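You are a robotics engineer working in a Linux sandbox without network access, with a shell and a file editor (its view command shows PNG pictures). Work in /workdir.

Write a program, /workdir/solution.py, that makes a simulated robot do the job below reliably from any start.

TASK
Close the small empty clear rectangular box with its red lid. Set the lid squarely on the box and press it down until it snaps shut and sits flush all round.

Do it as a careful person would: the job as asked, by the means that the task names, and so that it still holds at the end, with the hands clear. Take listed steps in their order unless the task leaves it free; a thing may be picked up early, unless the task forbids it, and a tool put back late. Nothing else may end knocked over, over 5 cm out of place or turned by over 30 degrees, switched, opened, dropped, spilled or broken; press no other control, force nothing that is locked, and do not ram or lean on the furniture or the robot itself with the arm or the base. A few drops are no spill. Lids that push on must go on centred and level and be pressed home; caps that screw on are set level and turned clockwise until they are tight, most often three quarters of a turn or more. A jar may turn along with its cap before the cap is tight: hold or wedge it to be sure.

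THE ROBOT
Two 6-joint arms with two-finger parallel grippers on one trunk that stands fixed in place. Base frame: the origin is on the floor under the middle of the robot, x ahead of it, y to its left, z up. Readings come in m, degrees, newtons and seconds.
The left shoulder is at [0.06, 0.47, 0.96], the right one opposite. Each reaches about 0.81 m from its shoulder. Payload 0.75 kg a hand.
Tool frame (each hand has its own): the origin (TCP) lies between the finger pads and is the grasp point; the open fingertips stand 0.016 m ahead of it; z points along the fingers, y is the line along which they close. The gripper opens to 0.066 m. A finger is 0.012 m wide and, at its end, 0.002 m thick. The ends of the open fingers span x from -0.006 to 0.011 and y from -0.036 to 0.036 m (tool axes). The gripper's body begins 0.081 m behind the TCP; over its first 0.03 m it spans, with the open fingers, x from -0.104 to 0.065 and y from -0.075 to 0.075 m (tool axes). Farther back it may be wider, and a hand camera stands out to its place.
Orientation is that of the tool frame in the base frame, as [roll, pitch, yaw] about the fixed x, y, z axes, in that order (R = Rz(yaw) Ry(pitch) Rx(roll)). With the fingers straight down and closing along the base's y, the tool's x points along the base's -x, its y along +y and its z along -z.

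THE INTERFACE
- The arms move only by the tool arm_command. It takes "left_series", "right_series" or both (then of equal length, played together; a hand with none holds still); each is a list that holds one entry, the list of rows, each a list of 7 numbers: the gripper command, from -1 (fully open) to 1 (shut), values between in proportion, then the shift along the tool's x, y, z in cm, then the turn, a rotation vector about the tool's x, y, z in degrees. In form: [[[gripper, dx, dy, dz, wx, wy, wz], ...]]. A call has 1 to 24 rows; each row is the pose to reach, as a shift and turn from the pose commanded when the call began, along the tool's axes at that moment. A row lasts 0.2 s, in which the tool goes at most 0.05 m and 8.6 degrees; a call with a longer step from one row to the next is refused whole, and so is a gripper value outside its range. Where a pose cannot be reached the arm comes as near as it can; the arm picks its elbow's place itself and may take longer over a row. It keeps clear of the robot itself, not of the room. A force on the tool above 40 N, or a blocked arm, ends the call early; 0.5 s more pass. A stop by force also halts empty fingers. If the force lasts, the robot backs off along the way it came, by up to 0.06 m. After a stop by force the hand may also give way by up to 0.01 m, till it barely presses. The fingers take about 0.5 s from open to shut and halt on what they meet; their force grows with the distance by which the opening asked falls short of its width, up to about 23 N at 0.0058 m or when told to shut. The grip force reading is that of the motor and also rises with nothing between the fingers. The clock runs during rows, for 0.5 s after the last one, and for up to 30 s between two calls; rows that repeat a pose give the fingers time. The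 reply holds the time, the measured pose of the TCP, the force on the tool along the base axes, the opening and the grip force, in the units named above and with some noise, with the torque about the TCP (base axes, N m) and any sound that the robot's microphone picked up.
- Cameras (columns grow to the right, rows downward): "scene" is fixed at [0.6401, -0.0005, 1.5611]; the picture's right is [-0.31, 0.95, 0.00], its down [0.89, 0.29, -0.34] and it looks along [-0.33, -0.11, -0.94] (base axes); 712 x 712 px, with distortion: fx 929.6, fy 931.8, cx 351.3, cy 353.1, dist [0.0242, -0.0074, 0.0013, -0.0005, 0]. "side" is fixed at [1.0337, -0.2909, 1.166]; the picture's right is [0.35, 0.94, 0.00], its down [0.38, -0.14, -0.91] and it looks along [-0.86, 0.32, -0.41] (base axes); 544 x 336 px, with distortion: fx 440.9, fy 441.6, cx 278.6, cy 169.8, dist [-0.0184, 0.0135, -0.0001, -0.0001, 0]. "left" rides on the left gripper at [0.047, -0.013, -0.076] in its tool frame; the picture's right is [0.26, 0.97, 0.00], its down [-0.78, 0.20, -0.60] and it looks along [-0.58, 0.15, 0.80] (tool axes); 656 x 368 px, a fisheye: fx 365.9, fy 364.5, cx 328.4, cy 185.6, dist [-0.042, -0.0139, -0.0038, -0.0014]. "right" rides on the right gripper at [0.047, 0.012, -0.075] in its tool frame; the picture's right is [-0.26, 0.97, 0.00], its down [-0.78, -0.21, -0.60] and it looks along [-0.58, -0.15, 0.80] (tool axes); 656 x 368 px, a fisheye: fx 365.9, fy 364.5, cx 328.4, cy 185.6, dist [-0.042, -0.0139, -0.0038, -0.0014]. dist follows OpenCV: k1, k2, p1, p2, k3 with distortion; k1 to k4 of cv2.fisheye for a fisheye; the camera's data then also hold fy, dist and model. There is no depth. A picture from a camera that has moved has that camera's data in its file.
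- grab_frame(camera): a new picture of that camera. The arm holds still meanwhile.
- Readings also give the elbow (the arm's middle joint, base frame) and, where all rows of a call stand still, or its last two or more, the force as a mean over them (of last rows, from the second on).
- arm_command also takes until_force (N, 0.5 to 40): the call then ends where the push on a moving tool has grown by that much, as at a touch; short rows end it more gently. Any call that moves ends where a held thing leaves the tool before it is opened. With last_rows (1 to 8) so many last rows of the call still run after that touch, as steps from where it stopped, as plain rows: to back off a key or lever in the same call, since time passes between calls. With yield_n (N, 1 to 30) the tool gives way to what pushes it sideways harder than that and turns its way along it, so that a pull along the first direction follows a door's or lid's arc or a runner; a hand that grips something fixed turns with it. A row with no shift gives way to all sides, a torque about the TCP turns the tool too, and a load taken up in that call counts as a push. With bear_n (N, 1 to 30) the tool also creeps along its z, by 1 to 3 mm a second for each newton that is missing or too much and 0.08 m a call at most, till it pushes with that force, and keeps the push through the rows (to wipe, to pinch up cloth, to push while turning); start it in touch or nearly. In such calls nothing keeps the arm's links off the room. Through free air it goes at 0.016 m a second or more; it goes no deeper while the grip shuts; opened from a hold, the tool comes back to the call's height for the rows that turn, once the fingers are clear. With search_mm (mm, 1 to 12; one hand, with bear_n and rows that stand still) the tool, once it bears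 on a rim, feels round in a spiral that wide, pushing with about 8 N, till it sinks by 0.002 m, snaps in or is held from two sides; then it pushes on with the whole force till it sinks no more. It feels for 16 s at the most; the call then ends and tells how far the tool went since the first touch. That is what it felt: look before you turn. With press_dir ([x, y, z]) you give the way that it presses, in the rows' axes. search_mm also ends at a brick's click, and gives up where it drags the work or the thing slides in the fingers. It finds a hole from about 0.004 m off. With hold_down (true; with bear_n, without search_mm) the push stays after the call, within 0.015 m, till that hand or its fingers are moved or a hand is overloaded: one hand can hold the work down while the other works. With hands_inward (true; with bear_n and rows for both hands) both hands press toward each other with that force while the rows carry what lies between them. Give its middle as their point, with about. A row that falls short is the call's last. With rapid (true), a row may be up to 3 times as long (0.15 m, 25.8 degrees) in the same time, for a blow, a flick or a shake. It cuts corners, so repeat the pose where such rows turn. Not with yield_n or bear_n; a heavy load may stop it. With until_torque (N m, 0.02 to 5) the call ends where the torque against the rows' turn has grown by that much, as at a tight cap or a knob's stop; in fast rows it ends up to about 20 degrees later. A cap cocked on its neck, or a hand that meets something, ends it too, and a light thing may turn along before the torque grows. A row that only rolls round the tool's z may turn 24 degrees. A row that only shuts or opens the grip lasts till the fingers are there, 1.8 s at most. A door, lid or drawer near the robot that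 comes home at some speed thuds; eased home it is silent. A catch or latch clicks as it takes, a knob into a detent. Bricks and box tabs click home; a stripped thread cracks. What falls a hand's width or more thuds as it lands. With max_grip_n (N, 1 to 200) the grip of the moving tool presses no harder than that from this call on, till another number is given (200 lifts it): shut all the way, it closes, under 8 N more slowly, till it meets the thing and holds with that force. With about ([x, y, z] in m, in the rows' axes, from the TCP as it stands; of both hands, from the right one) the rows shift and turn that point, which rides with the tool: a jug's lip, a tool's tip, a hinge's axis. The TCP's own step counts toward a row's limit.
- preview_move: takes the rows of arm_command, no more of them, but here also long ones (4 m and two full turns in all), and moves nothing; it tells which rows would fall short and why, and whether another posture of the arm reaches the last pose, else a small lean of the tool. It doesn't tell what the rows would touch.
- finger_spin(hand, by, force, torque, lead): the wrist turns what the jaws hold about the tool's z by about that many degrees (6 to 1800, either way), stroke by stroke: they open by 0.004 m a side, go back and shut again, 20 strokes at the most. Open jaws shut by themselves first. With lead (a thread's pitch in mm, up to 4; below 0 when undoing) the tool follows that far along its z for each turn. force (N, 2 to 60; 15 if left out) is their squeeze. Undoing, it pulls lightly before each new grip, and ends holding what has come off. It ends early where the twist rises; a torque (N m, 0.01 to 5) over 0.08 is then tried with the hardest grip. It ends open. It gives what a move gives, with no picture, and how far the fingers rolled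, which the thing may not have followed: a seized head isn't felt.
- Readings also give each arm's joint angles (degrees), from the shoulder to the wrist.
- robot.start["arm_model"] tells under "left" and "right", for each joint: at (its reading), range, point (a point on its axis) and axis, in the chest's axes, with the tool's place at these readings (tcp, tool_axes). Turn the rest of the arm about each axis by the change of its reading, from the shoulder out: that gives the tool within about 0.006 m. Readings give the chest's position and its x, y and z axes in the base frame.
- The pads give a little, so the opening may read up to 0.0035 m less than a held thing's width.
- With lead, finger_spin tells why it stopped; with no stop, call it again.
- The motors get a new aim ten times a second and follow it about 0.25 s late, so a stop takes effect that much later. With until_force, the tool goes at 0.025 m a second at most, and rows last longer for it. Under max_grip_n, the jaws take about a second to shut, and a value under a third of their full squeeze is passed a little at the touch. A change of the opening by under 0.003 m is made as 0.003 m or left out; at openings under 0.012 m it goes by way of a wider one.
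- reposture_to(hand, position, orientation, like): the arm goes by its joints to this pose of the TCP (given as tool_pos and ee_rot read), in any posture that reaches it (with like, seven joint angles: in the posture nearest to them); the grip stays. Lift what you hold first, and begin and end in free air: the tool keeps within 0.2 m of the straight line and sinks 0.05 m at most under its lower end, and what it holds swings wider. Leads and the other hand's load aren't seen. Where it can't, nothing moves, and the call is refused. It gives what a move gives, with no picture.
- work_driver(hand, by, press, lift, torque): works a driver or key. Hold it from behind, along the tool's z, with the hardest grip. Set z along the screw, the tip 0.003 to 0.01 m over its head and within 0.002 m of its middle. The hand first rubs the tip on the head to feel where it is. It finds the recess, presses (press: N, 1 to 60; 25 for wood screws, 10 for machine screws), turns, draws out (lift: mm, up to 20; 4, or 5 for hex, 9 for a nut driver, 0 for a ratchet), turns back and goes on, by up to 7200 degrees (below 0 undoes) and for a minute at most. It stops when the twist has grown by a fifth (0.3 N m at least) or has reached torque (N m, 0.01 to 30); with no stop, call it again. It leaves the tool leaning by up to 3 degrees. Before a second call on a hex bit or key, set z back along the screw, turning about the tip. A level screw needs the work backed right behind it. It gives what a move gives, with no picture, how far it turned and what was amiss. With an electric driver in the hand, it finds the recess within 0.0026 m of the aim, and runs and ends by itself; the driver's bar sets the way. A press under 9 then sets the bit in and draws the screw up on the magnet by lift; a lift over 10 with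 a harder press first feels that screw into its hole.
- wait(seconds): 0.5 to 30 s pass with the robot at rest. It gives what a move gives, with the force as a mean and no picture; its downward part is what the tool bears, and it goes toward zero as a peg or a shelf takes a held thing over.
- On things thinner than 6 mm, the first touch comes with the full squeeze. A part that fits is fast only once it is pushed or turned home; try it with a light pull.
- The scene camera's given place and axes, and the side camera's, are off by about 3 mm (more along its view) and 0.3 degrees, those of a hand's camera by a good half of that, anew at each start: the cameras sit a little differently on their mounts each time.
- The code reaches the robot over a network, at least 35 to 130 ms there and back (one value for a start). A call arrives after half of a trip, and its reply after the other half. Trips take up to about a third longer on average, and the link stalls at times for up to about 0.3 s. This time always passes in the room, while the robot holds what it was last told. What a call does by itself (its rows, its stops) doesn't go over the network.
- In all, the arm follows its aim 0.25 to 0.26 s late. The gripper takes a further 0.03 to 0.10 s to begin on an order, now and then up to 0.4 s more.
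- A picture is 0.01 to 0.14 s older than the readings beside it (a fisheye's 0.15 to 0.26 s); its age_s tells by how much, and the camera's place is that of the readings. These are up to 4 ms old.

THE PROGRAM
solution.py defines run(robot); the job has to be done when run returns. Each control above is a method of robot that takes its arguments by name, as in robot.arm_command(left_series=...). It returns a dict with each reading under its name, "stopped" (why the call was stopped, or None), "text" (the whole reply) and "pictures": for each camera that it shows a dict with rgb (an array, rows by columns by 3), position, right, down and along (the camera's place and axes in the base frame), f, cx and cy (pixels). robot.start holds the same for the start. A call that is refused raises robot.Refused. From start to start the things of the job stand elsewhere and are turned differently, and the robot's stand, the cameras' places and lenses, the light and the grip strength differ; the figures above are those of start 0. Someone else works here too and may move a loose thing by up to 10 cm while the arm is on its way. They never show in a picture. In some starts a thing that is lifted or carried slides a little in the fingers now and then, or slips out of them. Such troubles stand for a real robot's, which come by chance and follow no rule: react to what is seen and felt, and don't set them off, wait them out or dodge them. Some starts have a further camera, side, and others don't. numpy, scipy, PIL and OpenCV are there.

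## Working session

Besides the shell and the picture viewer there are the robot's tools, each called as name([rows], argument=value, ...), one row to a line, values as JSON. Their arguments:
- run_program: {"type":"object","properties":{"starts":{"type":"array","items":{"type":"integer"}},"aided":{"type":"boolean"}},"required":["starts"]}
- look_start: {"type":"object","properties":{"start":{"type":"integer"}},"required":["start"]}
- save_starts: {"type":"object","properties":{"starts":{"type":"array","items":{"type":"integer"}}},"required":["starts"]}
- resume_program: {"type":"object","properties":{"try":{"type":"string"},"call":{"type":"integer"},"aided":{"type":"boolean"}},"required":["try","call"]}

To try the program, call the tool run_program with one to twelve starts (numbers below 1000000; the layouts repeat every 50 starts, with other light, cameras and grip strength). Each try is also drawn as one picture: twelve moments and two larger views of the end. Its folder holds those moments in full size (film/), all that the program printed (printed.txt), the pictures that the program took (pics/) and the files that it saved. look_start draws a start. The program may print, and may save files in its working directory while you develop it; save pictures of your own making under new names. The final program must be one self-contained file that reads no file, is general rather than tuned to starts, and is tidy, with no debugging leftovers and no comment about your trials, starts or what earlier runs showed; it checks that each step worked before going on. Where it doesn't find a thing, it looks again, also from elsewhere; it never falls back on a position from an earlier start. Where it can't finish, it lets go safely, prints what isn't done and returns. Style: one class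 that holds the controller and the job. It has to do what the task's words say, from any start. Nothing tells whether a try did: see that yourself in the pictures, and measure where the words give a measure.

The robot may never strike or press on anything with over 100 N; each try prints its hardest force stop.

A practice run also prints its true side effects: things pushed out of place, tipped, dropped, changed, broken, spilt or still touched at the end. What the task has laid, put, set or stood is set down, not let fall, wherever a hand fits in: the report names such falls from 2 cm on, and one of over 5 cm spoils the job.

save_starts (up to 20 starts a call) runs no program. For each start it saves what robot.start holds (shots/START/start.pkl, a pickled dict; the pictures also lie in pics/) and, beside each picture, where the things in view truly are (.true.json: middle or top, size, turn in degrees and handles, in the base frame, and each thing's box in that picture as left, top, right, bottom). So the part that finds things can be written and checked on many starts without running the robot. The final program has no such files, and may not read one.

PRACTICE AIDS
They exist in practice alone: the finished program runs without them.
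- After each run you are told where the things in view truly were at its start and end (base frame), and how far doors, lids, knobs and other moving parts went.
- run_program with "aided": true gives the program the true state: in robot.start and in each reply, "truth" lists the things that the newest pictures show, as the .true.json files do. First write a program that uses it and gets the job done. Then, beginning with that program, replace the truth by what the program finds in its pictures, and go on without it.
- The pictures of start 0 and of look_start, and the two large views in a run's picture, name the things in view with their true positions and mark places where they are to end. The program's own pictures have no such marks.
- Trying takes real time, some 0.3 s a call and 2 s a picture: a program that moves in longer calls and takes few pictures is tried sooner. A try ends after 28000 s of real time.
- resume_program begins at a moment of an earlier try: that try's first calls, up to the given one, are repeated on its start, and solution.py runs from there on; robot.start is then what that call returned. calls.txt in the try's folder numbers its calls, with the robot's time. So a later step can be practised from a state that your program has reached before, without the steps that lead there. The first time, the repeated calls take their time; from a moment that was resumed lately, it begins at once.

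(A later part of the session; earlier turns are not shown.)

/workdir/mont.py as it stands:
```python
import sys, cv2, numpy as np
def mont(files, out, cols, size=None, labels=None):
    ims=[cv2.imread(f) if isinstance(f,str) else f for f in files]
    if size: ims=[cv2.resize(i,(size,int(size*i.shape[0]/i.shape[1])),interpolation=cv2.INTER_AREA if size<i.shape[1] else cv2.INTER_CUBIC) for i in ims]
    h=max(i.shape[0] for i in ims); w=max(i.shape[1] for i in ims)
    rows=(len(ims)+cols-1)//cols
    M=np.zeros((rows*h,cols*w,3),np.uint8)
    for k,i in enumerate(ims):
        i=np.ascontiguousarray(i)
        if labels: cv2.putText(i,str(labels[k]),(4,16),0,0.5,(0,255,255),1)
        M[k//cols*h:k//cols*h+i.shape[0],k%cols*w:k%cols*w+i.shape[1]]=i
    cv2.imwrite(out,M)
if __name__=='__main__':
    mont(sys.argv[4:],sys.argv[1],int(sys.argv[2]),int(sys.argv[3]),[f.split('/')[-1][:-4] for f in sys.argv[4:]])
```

View /workdir/v/a.png

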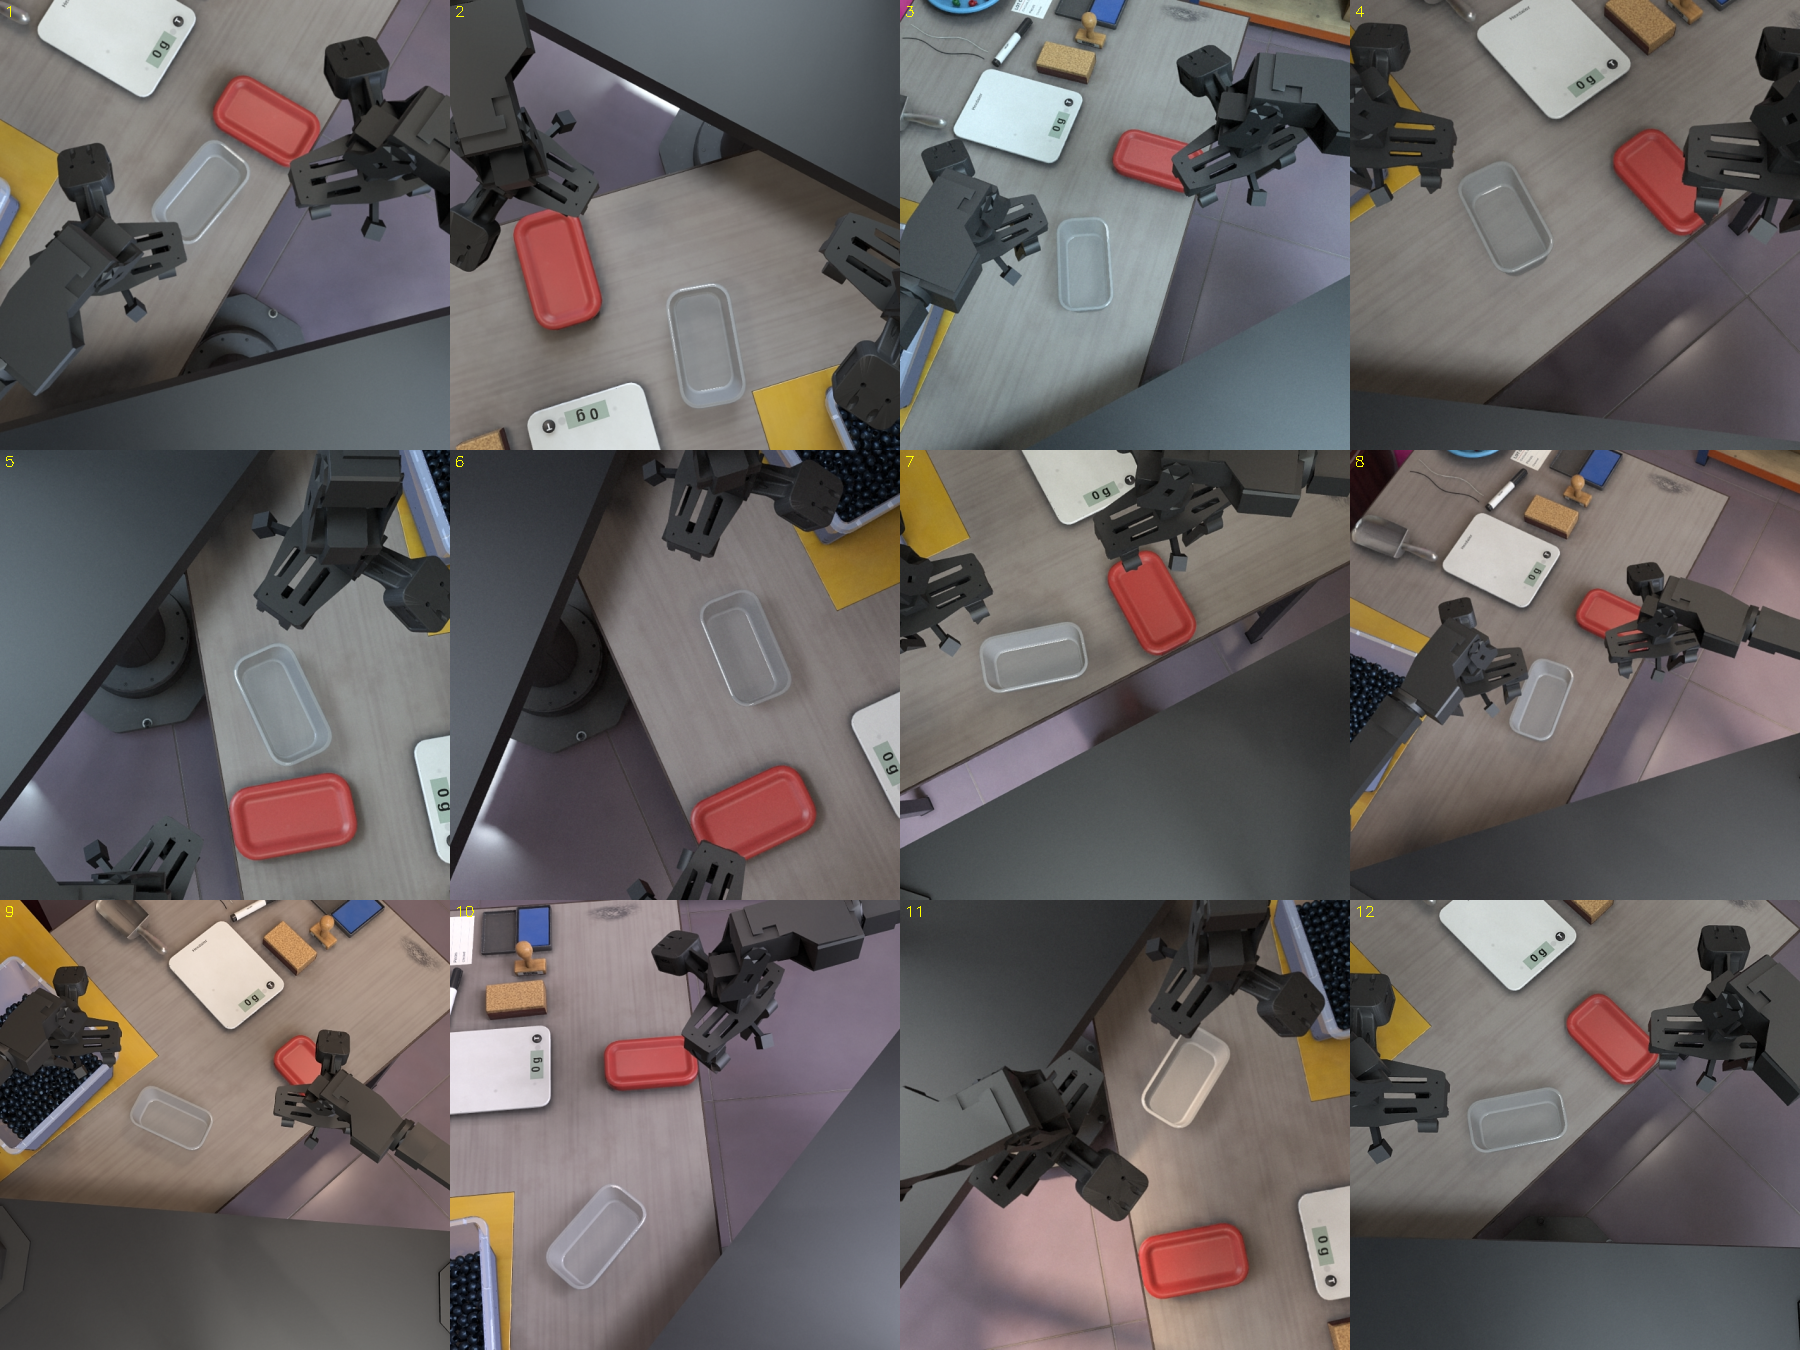

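View /workdir/v/b.png

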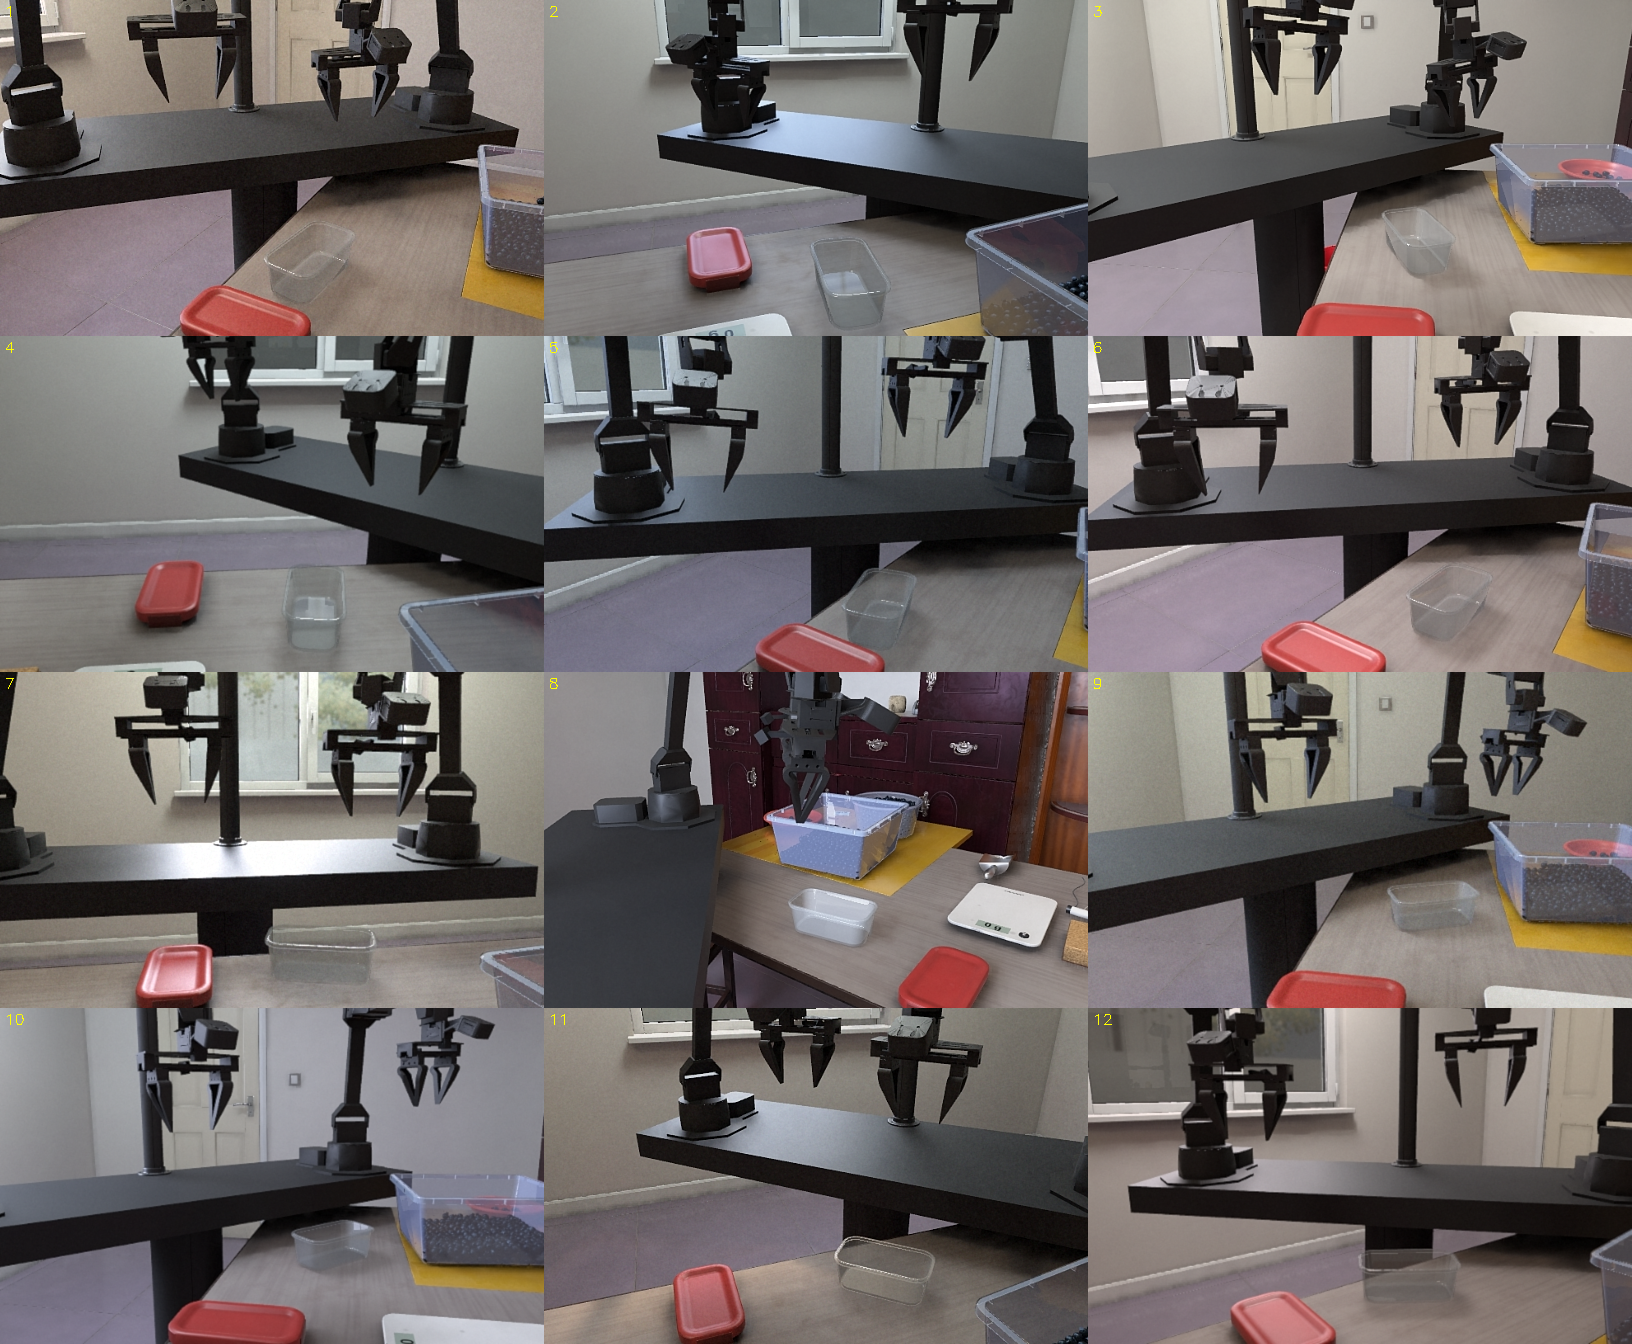

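```bash
cd /workdir; cat > crop.py <<'E'
import json,cv2,numpy as np,sys
from mont import mont
def crop(s,cam,name,pad=15,size=500):
    im=cv2.imread(f'shots/{s}/pics/000_{cam}.png')
    for t in json.load(open(f'shots/{s}/pics/000_{cam}.true.json'))['things']:
        if t['name']==name and 'box' in t:
            l,tp,r,b=t['box']; w=max(r-l,b-tp)+2*pad; cx=(l+r)/2; cy=(tp+b)/2
            k=size/w
            M=np.array([[k,0,size/2-k*cx],[0,k,size/2-k*cy]])
            return cv2.warpAffine(im,M,(size,size),flags=cv2.INTER_CUBIC)
    return np.zeros((size,size,3),np.uint8)
if __name__=='__main__':
    L=[(2,'side'),(4,'side'),(11,'side'),(7,'side'),(0,'scene'),(5,'scene'),(2,'right'),(7,'right'),(12,'side')]
    mont([crop(s,c,'lid') for s,c in L],'v/a.png',3,None,L)
E
python3 crop.py
```

```text
(no output)
```

View /workdir/v/a.png

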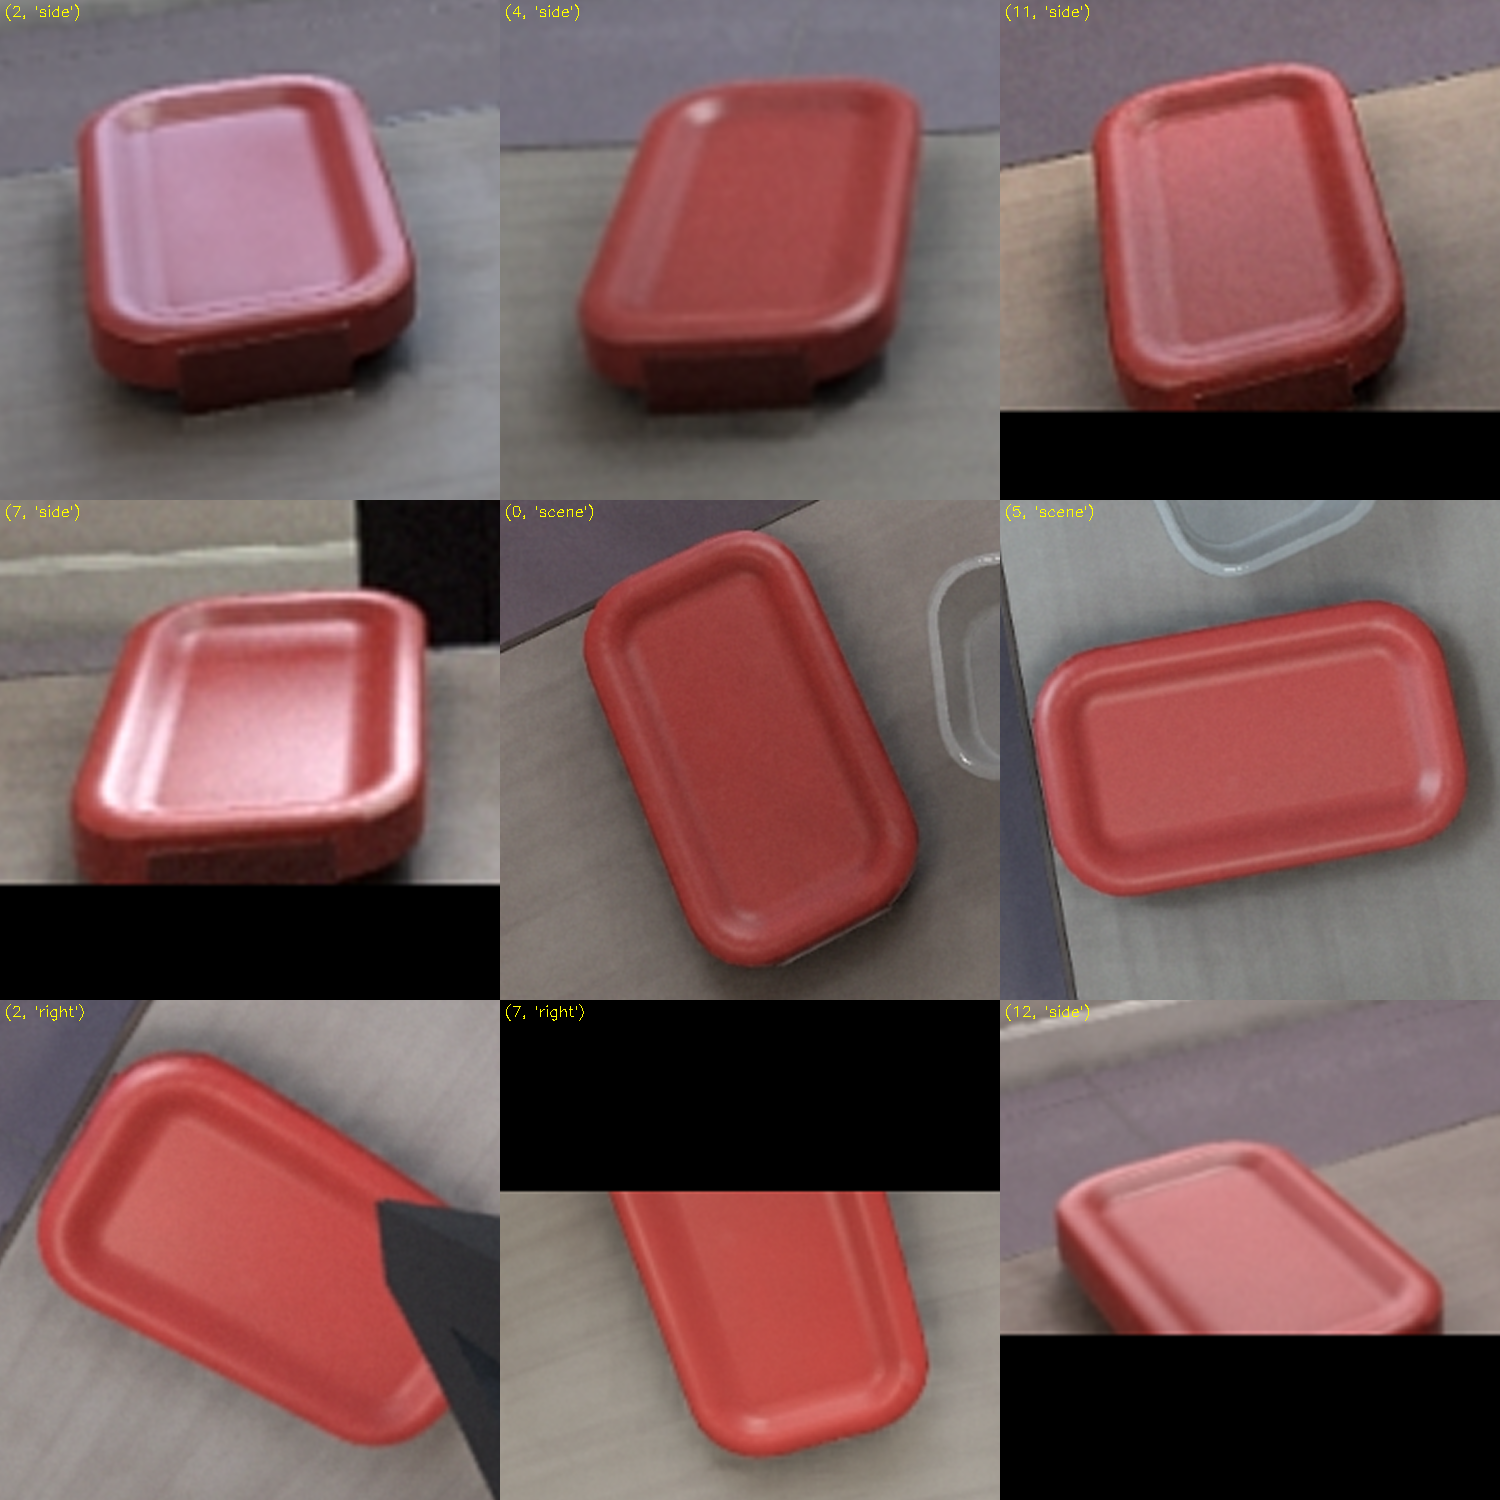

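```bash
cd /workdir; cat > lib.py <<'E'
import numpy as np, cv2, pickle, math
from scipy.spatial.transform import Rotation as Rot
np.set_printoptions(precision=4,suppress=True,linewidth=160)
def rpy(a): return Rot.from_euler('xyz',a,degrees=True).as_matrix()
def rv(v): return Rot.from_rotvec(v,degrees=True).as_matrix()
def torv(R): return Rot.from_matrix(R).as_rotvec(degrees=True)
def Rz(a): return rv([0,0,a])
DOWN=np.diag([-1.,1,-1])
class Bot:
    def __init__(s,robot):
        s.r=robot; s.last=robot.start; s.cmd={}; s.grip={'left':-1,'right':-1}; s.n=0; s.log=[]
        for h in ('left','right'): s.cmd[h]=s.pose(h)
    def pose(s,h): return np.array(s.last[h+'_tool_pos']),rpy(s.last[h+'_ee_rot'])
    def rows(s,h,p,R,g,n,hold=0):
        p0,R0=s.cmd[h]; d=R0.T@(p-p0)*100; w=torv(R0.T@R)
        rows=[[g,*(d*k/n),*(w*k/n)] for k in range(1,n+1)]
        return [[float(x) for x in r] for r in rows+[rows[-1]]*hold]
    def move(s,h,p=None,R=None,g=None,step=0.04,astep=8,hold=0,verbose=False,**kw):
        p=s.cmd[h][0] if p is None else np.array(p,float); R=s.cmd[h][1] if R is None else R
        if g is not None: s.grip[h]=g
        while True:
            p0,R0=s.cmd[h]; w=torv(R0.T@R)
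            n=max(1,math.ceil(max(np.linalg.norm(p-p0)/step,np.linalg.norm(w)/astep)))
            f=min(1,(24-hold)/n); pp=p0+(p-p0)*f; RR=R0@rv(w*f)
            s.last=s.r.arm_command(**{h+'_series':[s.rows(h,pp,RR,s.grip[h],min(n,24-hold),hold)]},**kw)
            s.cmd[h]=(pp,RR)
            if verbose: print(s.last['text'])
            if s.last['stopped']:
                print('STOP',s.last['stopped']); s.cmd[h]=s.pose(h); return s.last
            if f==1: return s.last
    def show(s,h,tag=''):
        p,R=s.pose(h); c,C=s.cmd[h]
        print(tag,'t',s.last['time_s'],h,'pos',p,'err mm',(p-c)*1000,'rot err',np.round(torv(R@C.T),1),'F',s.last[h+'_wrist_force'],'gap',s.last[h+'_finger_gap'],s.last[h+'_finger_force'],'q',s.last[h+'_joint angles'])
    def pic(s,cam):
        r=s.r.grab_frame(camera=cam); s.got=r
        return r['pictures'][cam]
    def truth(s,name,rep=None):
        rep=rep or s.r.start
        for t in rep['truth']:
            if t['name']==name: return t
E
cat > solution.py <<'E'
import sys; sys.path.insert(0,'/workdir')
from lib import *
def run(robot):
    b=Bot(robot)
    print(robot.start['truth']); print([a for a in dir(robot) if not a.startswith('_')])
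    lid=b.truth('lid'); c=np.array(lid['centre'])
    R=Rz(45)@DOWN
    b.move('right',c+[0,0,0.15],R,verbose=True); b.show('right')
    print(b.last.keys(), b.last.get('pictures',{}).keys())
    b.pic('right'); print(b.got['text'],b.got.keys())
    b.move('right',c+[0,0,0.07],R); b.show('right')
    b.pic('right'); b.pic('scene'); b.pic('side')
    u=Rz(45)@[1,0,0]
    b.move('right',c+[0,0,0.05]-0.08*u,R); b.show('right')
    b.pic('right')
    b.move('right',g=1); b.show('right')
    b.pic('right')
    R=Rz(135)@DOWN
    v=Rz(45)@[0,1,0]
    b.move('right',c+[0,0,0.05]-0.05*v,R,g=-1); b.show('right')
    b.pic('right')
    print(robot.preview_move(right_series=[[[0,0,0,10,0,0,0],[0,-60,0,10,0,0,0]]]))
E
```

```text
(no output)
```

run_program(starts=[2], aided=true)

```text
start 2: the program ran to its end; ended at 9 s after 13 calls; force stops 0; side effects: none; picture: runs/003_start2/film.png
truly, at the start (base frame, m): sample box middle [0.453, 0.059, 0.75], turned -142.0 degrees; lid middle [0.46, -0.177, 0.738], turned -135.0 degrees; kitchen scale tare button middle [0.657, -0.078, 0.739], slid to -0.0 (shut 0.0, open 0.002); storage box middle [0.423, 0.416, 0.788], turned -129.0 degrees; kitchen scale middle [0.679, 0.021, 0.729], turned -45.0 degrees
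truly, at the end (base frame, m): sample box middle [0.453, 0.059, 0.75], turned -142.0 degrees; lid middle [0.46, -0.177, 0.738], turned -135.0 degrees; kitchen scale tare button middle [0.657, -0.078, 0.739], slid to -0.0 (shut 0.0, open 0.002); sanding block middle [0.753, -0.117, 0.735], turned -133.0 degrees; kitchen scale middle [0.679, 0.021, 0.729], turned -45.0 degrees; storage box middle [0.423, 0.416, 0.788], turned -129.0 degrees; marker pen middle [0.859, -0.039, 0.729], turned -55.0 degrees
truly, parts that move: kitchen scale tare button slides from 0 (shut) to 2 (open) mm: -0 at the start, -0 to -0 on the way, -0 at the end
es', 'left_elbow', 'right_tool_pos', 'right_ee_rot', 'right_wrist_force', 'right_ft_torque', 'right_finger_gap', 'right_finger_force', 'right_joint angles', 'right_elbow', "right joints allow a turn about the tool's z of", 'chest position', 'chest axes', 'truth', 'pictures']) dict_keys([])
taken dict_keys(['stopped', 'text', 'taken', 'truth', 'pictures'])
 t 2.8 right pos [ 0.4617 -0.1745  0.8163] err mm [1.7 2.5 8.3] rot err [ 0.3 -0.6 -0. ] F [3.2, 2.3, 4.2] gap 0.0659 0.1 q [36.4, 38.3, 0.0, 80.1, -0.1, 61.0, -8.6]
 t 4.3 right pos [ 0.4015 -0.2337  0.779 ] err mm [-1.9315 -0.1315 -9.    ] rot err [-0.8  1.1  0.1] F [13.3, 8.7, -7.4] gap 0.0659 0.1 q [34.7, 30.7, 0.0, 103.4, -0.1, 47.2, -10.4]
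 t 5.5 right pos [ 0.4008 -0.2347  0.7788] err mm [-2.6315 -1.1315 -9.2   ] rot err [-0.5  1.1  0.2] F [12.4, 9.7, -6.7] gap 0.0 24.9 q [34.6, 30.5, 0.0, 103.8, 0.2, 46.9, -10.8]
 t 8.6 right pos [ 0.4947 -0.2106  0.7927] err mm [-0.6553  1.7553  4.7   ] rot err [ 0.4 -0.4 -0.2] F [-16.3, -9.0, 2.8] gap 0.0656 0.0 q [30.8, 42.0, 0.0, 78.2, 0.1, 59.3, -104.2]
{'stopped': None, 'text': "right hand would fall short: row 2 (row 2: the arm would meet the robot's body; short by 0.279 m and 0.0 degrees; no clear posture reaches the last pose from here)", 'right hand would fall short': "row 2 (row 2: the arm would meet the robot's body; short by 0.279 m and 0.0 degrees; no clear posture reaches the last pose from here)", 'truth': [{'name': 'sample box', 'centre': [0.453, 0.059, 0.75], 'size': [0.162, 0.09, 0.061], 'yaw': -142.0, 'tilt': 0, 'foot_top_z': [0.72, 0.781]}, {'name': 'lid', 'centre': [0.46, -0.177, 0.738], 'size': [0.17, 0.098, 0.017], 'yaw': -135.0, 'tilt': 0, 'foot_top_z': [0.73, 0.747]}, {'name': 'kitchen scale tare button', 'centre': [0.657, -0.078, 0.739], 'handles': [[0.657, -0.078, 0.741]], 'moves': 'slides', 'axis': [0.0, 0.0, -1.0], 'now': -0.0, 'shut_open': [0.0, 0.002]}, {'name': 'sanding block', 'centre': [0.753, -0.117, 0.735], 'size': [0.11, 0.062, 0.03], 'yaw': -133.0, 'tilt': 0, 'foot_top_z': [0.72, 0.75]}, {'name': 'kitchen scale', 'centre': [0.679, 0.021, 0.729], 'size': [0.17, 0.22, 0.018], 'yaw': -45.0, 'tilt': 0, 'foot_top_z': [0.72, 0.738]}, {'name': 'storage box', 'centre': [0.423, 0.416, 0.788], 'size': [0.313, 0.285, 0.136], 'yaw': -129.0, 'tilt': 0, 'foot_top_z': [0.72, 0.855]}, {'name': 'marker pen', 'centre': [0.859, -0.039, 0.729], 'size': [0.135, 0.02, 0.018], 'yaw': -55.0, 'tilt': 0, 'foot_top_z': [0.72, 0.738]}], 'pictures': {}}
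```

```bash
cd /workdir; ls -R runs/003_start2 | head -60; head -c 4500 runs/003_start2/printed.txt | tail -c 3200; cat runs/003_start2/calls.txt | cut -c1-200; python3 mont.py v/a.png 2 900 runs/003_start2/pics/*right.png
```

```text
runs/003_start2:
calls.txt
film
film.png
pics
printed.txt
solution.py

runs/003_start2/film:
00_0s.png
01_0s.png
02_3s.png
03_3s.png
04_3s.png
05_3s.png
06_9s.png
07_9s.png
08_9s.png
09_9s.png
10_9s.png
11_9s.png

runs/003_start2/pics:
000_left.json
000_left.png
000_right.json
000_right.png
000_scene.json
000_scene.png
000_side.json
000_side.png
002_right.json
002_right.png
004_right.json
004_right.png
005_scene.json
005_scene.png
006_side.json
006_side.png
008_right.json
008_right.png
010_right.json
010_right.png
013_right.json
013_right.png
, -1.3]
right_ft_torque: [0.27, -0.21, -0.06]
right_finger_gap: 0.0659
right_finger_force: 0.1
right_joint angles: [36.4, 31.5, 0.0, 76.6, 0.0, 71.8, -8.2]
right_elbow: [0.2269, -0.3469, 1.1849]
right joints allow a turn about the tool's z of: [180.0, -160.0]
chest position: [-0.0001, 0.0, 0.96]
chest axes: [[1.0, 0.0, 0.0], [0.0, 1.0, 0.0], [0.0, 0.0, 1.0]]
 t 1.8 right pos [ 0.457  -0.1776  0.8916] err mm [-3.  -0.6  3.6] rot err [ 0.1 -0.1 -0.5] F [-15.9, -10.7, -1.3] gap 0.0659 0.1 q [36.4, 31.5, 0.0, 76.6, 0.0, 71.8, -8.2]
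dict_keys(['stopped', 'text', 'time_s', 'left_tool_pos', 'left_ee_rot', 'left_wrist_force', 'left_ft_torque', 'left_finger_gap', 'left_finger_force', 'left_joint angles', 'left_elbow', 'right_tool_pos', 'right_ee_rot', 'right_wrist_force', 'right_ft_torque', 'right_finger_gap', 'right_finger_force', 'right_joint angles', 'right_elbow', "right joints allow a turn about the tool's z of", 'chest position', 'chest axes', 'truth', 'pictures']) dict_keys([])
taken dict_keys(['stopped', 'text', 'taken', 'truth', 'pictures'])
 t 2.8 right pos [ 0.4617 -0.1745  0.8163] err mm [1.7 2.5 8.3] rot err [ 0.3 -0.6 -0. ] F [3.2, 2.3, 4.2] gap 0.0659 0.1 q [36.4, 38.3, 0.0, 80.1, -0.1, 61.0, -8.6]
 t 4.3 right pos [ 0.4015 -0.2337  0.779 ] err mm [-1.9315 -0.1315 -9.    ] rot err [-0.8  1.1  0.1] F [13.3, 8.7, -7.4] gap 0.0659 0.1 q [34.7, 30.7, 0.0, 103.4, -0.1, 47.2, -10.4]
 t 5.5 right pos [ 0.4008 -0.2347  0.7788] err mm [-2.6315 -1.1315 -9.2   ] rot err [-0.5  1.1  0.2] F [12.4, 9.7, -6.7] gap 0.0 24.9 q [34.6, 30.5, 0.0, 103.8, 0.2, 46.9, -10.8]
 t 8.6 right pos [ 0.4947 -0.2106  0.7927] err mm [-0.6553  1.7553  4.7   ] rot err [ 0.4 -0.4 -0.2] F [-16.3, -9.0, 2.8] gap 0.0656 0.0 q [30.8, 42.0, 0.0, 78.2, 0.1, 59.3, -104.2]
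{'stopped': None, 'text': "right hand would fall short: row 2 (row 2: the arm would meet the robot's body; short by 0.279 m and 0.0 degrees; no clear posture reaches the last pose from here)", 'right hand would fall short': "row 2 (row 2: the arm would meet the robot's body; short by 0.279 m and 0.0 degrees; no clear posture reaches the last pose from here)", 'truth': [{'name': 'sample box', 'centre': [0.453, 0.059, 0.75], 'size': [0.162, 0.09, 0.061], 'yaw': -142.0, 'tilt': 0, 'foot_top_z': [0.72, 0.781]}, {'name': 'lid', 'centre': [0.46, -0.177, 0.738], 'size': [0.17, 0.098, 0.017], 'yaw': -135.0, 'tilt': 0, 'foot_top_z': [0.73, 0.747]}, {'name': 'kitchen scale tare button', 'centre': [0.657, -0.078, 0.739], 'handles': [[0.657, -0.078, 0.741]], 'moves': 'slides', 'axis': [0.0, 0.0, -1.0], 'now': -0.0, 'shut_open': [0.0, 0.002]}, {'name': 'sanding block', 'centre': [0.753, -0.117, 0.735], 'size': [0.11, 0.062, 0.03], 'yaw': -133.0, 'tilt': 0, 'foot_top_z': [0.72, 0.75]}, {'name': 'kitchen scale', 'centre': [0.679, 0.021, 0.729], 'size': [0.17, 0.22, 0.018], 'yaw': -45.0, 'tilt': 0, 'foot_top_z': [0.72, 0.738]}, {'name': 'storage box', 'centre': [0.423, 0.416, 0.788], 'size': [0.313, 0.285, 0.136], 'yaw': -129.0, 'tilt': 0, 'foot_top_z': [0.72, 0.855]}, {'name': 'marker pen', 'centre': [0.859, -0.039, 0.729], 'size': [0.135, 0.02, 0.018], 'yaw': -55.0, 'tilt': 0, 'foot_top_z': [0.72, 0.738]}], 'pictures': {}}
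1 1.8 s arm_command
2 1.9 s grab_frame
3 2.8 s arm_command
4 2.9 s grab_frame
5 3.0 s grab_frame
6 3.1 s grab_frame
7 4.3 s arm_command
8 4.3 s grab_frame
9 5.5 s arm_command
10 5.6 s grab_frame
11 8.6 s arm_command
12 8.6 s grab_frame
13 8.7 s preview_move
```

View /workdir/v/a.png

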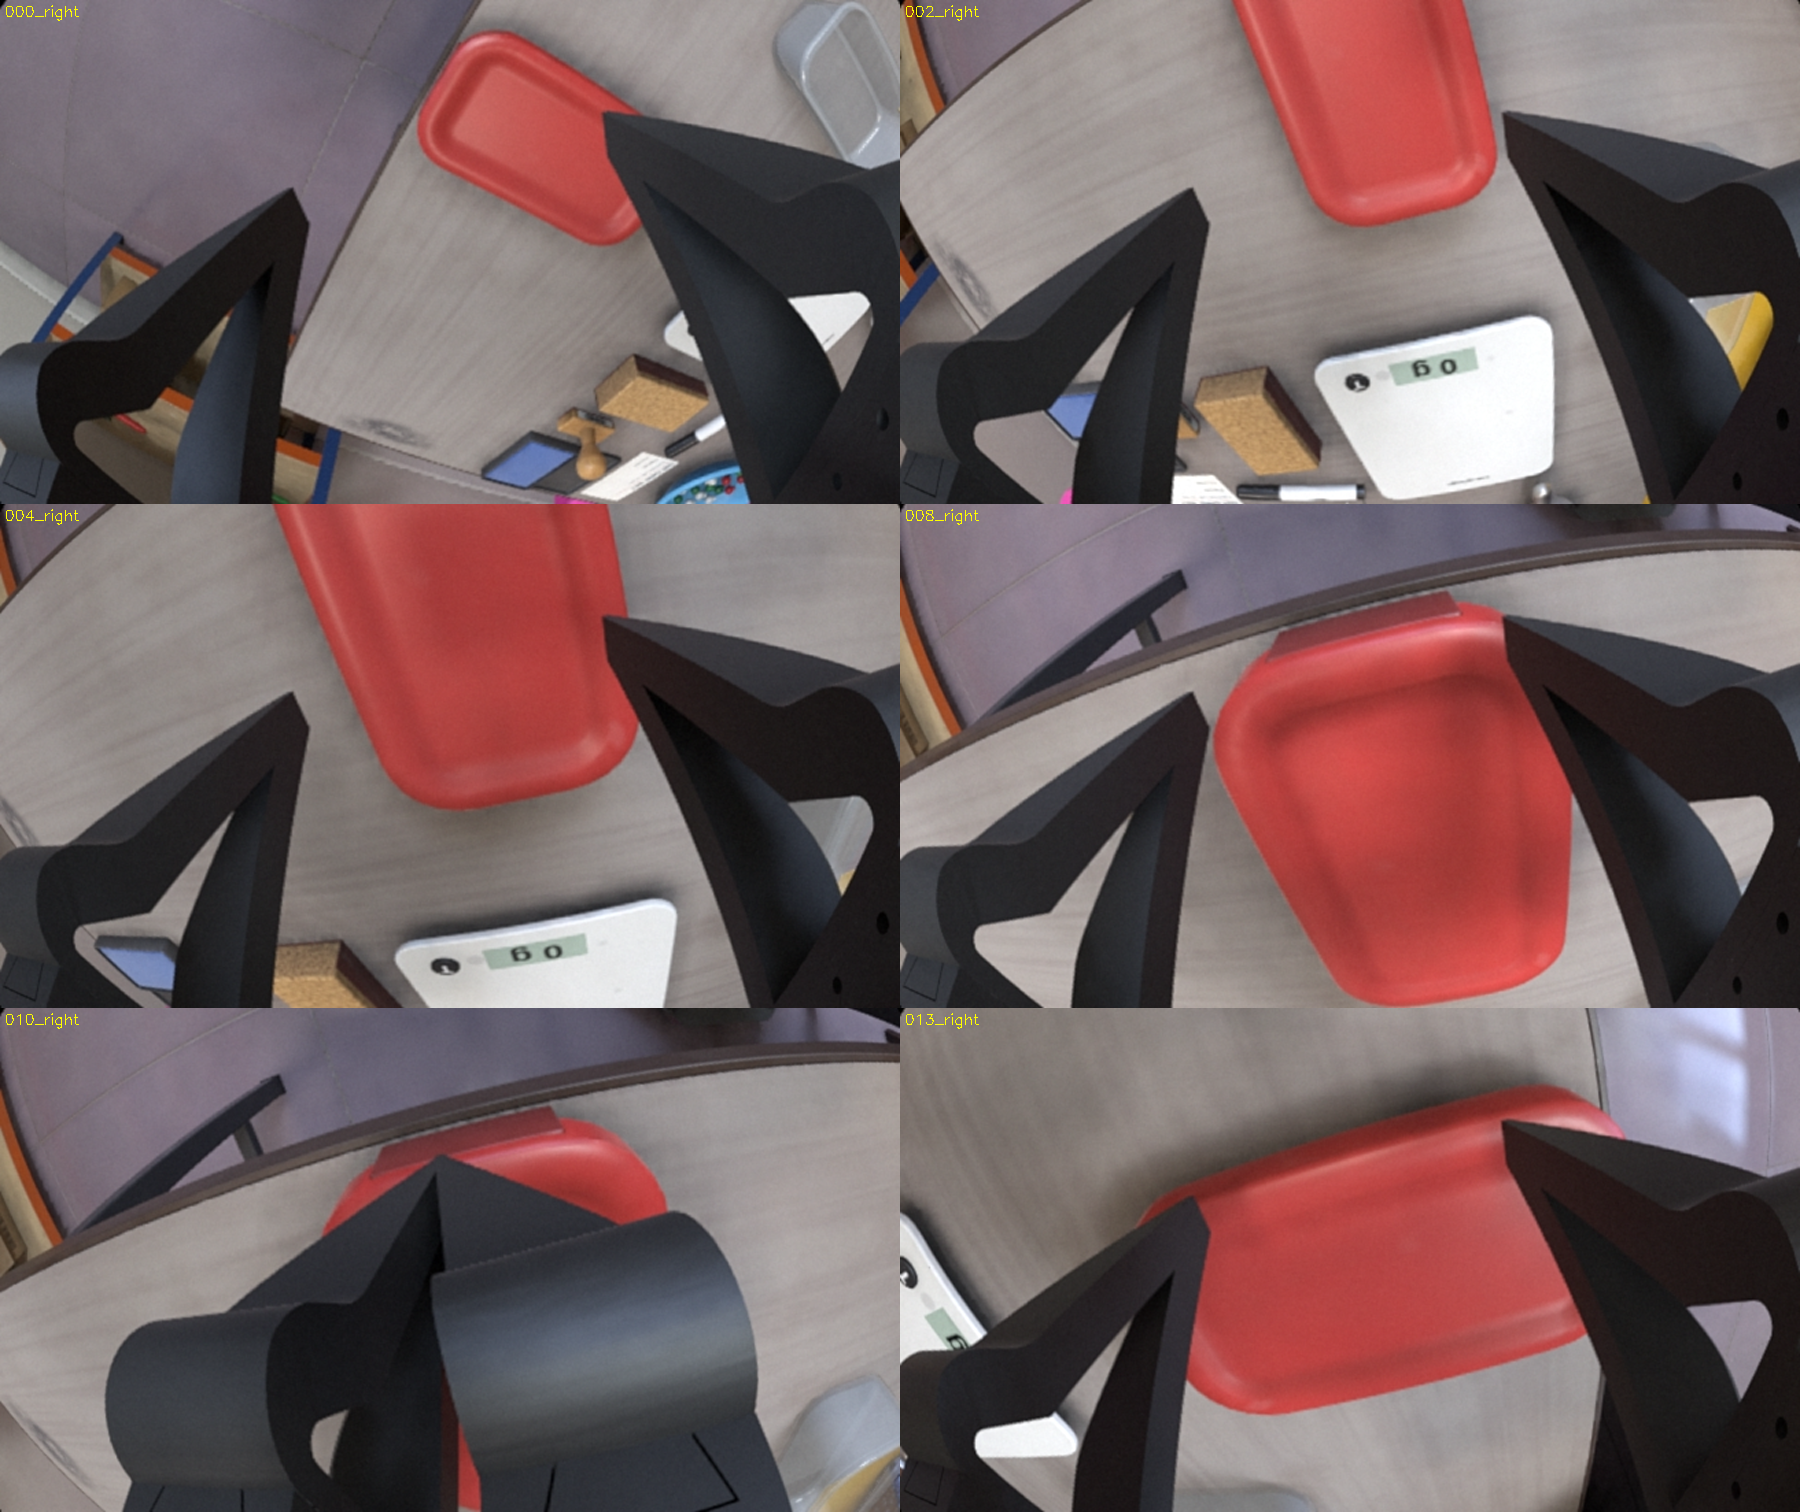

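```bash
cd /workdir; cat >> lib.py <<'E'

import json
def loadpic(path):
    c=json.load(open(path[:-4]+'.json'))
    for k in ('position','right','down','along','dist'): c[k]=np.array(c[k],float)
    c['rgb']=cv2.imread(path)[:,:,::-1].copy(); return c
def camR(c):
    M=np.array([c['right'],c['down'],c['along']]).T
    U,_,V=np.linalg.svd(M); return U@V
def projc(c,q):
    d=c['dist']
    if c['model']=='fisheye':
        r=np.hypot(q[...,0],q[...,1])+1e-12; t=np.arctan2(r,q[...,2]); t2=t*t
        k=t*(1+t2*(d[0]+t2*(d[1]+t2*(d[2]+t2*d[3]))))/r
        x,y=q[...,0]*k,q[...,1]*k
    else:
        a,b=q[...,0]/q[...,2],q[...,1]/q[...,2]; r2=a*a+b*b; k=1+r2*(d[0]+r2*(d[1]+r2*d[4]))
        x=a*k+2*d[2]*a*b+d[3]*(r2+2*a*a); y=b*k+d[2]*(r2+2*b*b)+2*d[3]*a*b
    return np.stack([c['f']*x+c['cx'],c['fy']*y+c['cy']],-1)
def proj(c,P): return projc(c,(np.asarray(P)-c['position'])@camR(c))
def rrect(L,W,r,z=0,n=8,m=6):
    pts=[]
    C=[(1,1),(-1,1),(-1,-1),(1,-1)]
    for k,(sx,sy) in enumerate(C):
        a=np.radians(np.linspace(90*k,90*k+90,n))
        arc=np.c_[sx*(L/2-r)+r*np.cos(a),sy*(W/2-r)+r*np.sin(a)]
        pts.append(arc)
    out=[]
    for k in range(4):
        out.append(pts[k]); a,b=pts[k][-1],pts[(k+1)%4][0]
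        out.append(a+(b-a)*np.linspace(0,1,m+2)[1:-1,None])
    P=np.vstack(out); return np.c_[P,np.full(len(P),z)]
def draw(im,uv,col=(0,255,0),k=1,closed=True):
    cv2.polylines(im,[np.round(((uv+0.5)*k-0.5)*16).astype(np.int32)],closed,col,1,cv2.LINE_AA,4)
E
cat > t1.py <<'E'
from lib import *; from mont import mont; import glob
ims=[]
for f in sorted(glob.glob('runs/003_start2/pics/*right.png')):
    c=loadpic(f); im=c['rgb'][:,:,::-1].copy()
    for z in (0.73,0.747):
        draw(im,proj(c,rrect(.17,.098,.025,z)@Rz(-135).T+[0.46,-0.177,0]))
    draw(im,proj(c,rrect(.162,.09,.022,0.781)@Rz(-142).T+[0.453,0.059,0]))
    ims.append(im)
mont(ims,'v/a.png',2)
E
python3 t1.py
```

```text
(no output)
```

View /workdir/v/a.png

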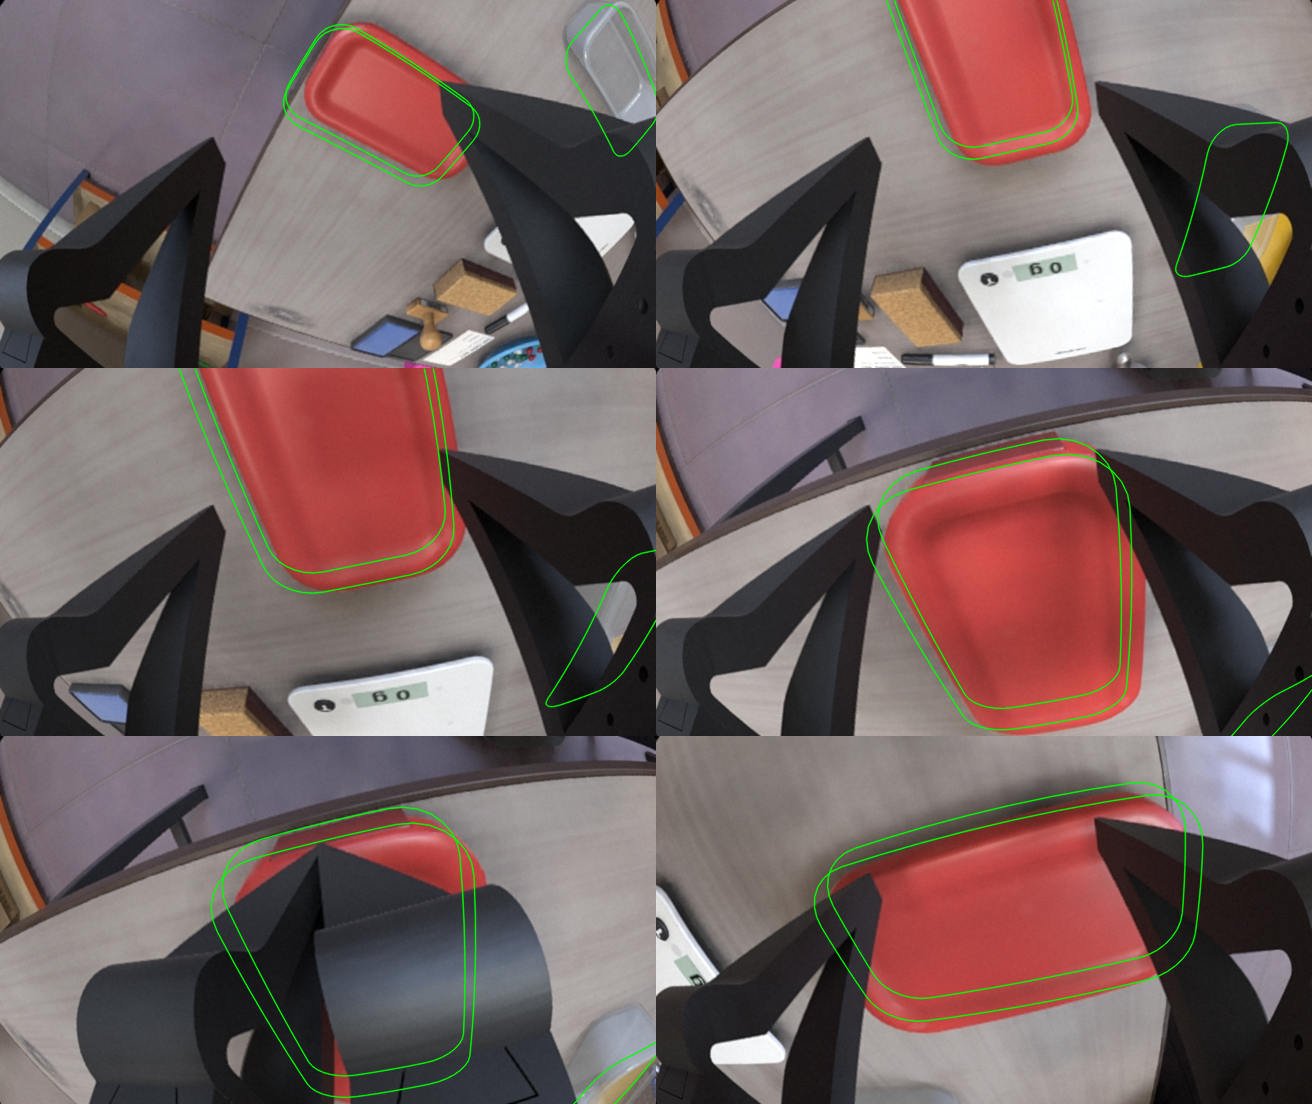

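```bash
cd /workdir; cat >> lib.py <<'E'

def settle(b,h,p,R,tol=0.0015,n=4,**kw):
    """drive the reading to p by offsetting the command"""
    b.move(h,p+getattr(b,'off',np.zeros(3))*0,R,hold=1,**kw)
    for _ in range(n):
        q,Q=b.pose(h); e=p-q
        if np.linalg.norm(e)<tol: break
        b.move(h,b.cmd[h][0]+e*0.8,None,hold=1,**kw)
E
cat > solution.py <<'E'
import sys; sys.path.insert(0,'/workdir')
from lib import *
def run(robot):
    b=Bot(robot); h='right'
    lid=b.truth('lid'); c=np.array(lid['centre'])
    R=Rz(45)@DOWN
    u=Rz(45)@[1,0,0]; v=Rz(45)@[0,1,0]
    c=c+0.006*v
    g=c-0.043*v
    b.move(h,g+[0,0,0.08],R,g=0); b.show(h)
    settle(b,h,g+[0,0,0.04],R); b.show(h)
    b.pic(h)
    z0=b.cmd[h][0].copy()
    for k in range(1,16):
        b.move(h,z0-[0,0,0.003*k],hold=1); b.show(h)
    b.pic(h); b.pic('side')
    print(b.truth('lid',b.got))
    b.move(h,z0-[0,0,0.036],hold=1); b.show(h)
    b.move(h,g=1,hold=3); b.show(h)
    b.pic(h); b.pic('side')
    print(b.truth('lid',b.got))
    b.move(h,z0+[0,0,0.05],step=0.01,hold=1); b.show(h)
    b.pic(h); b.pic('side'); b.pic('scene')
    print(b.truth('lid',b.got))
E
```

```text
(no output)
```

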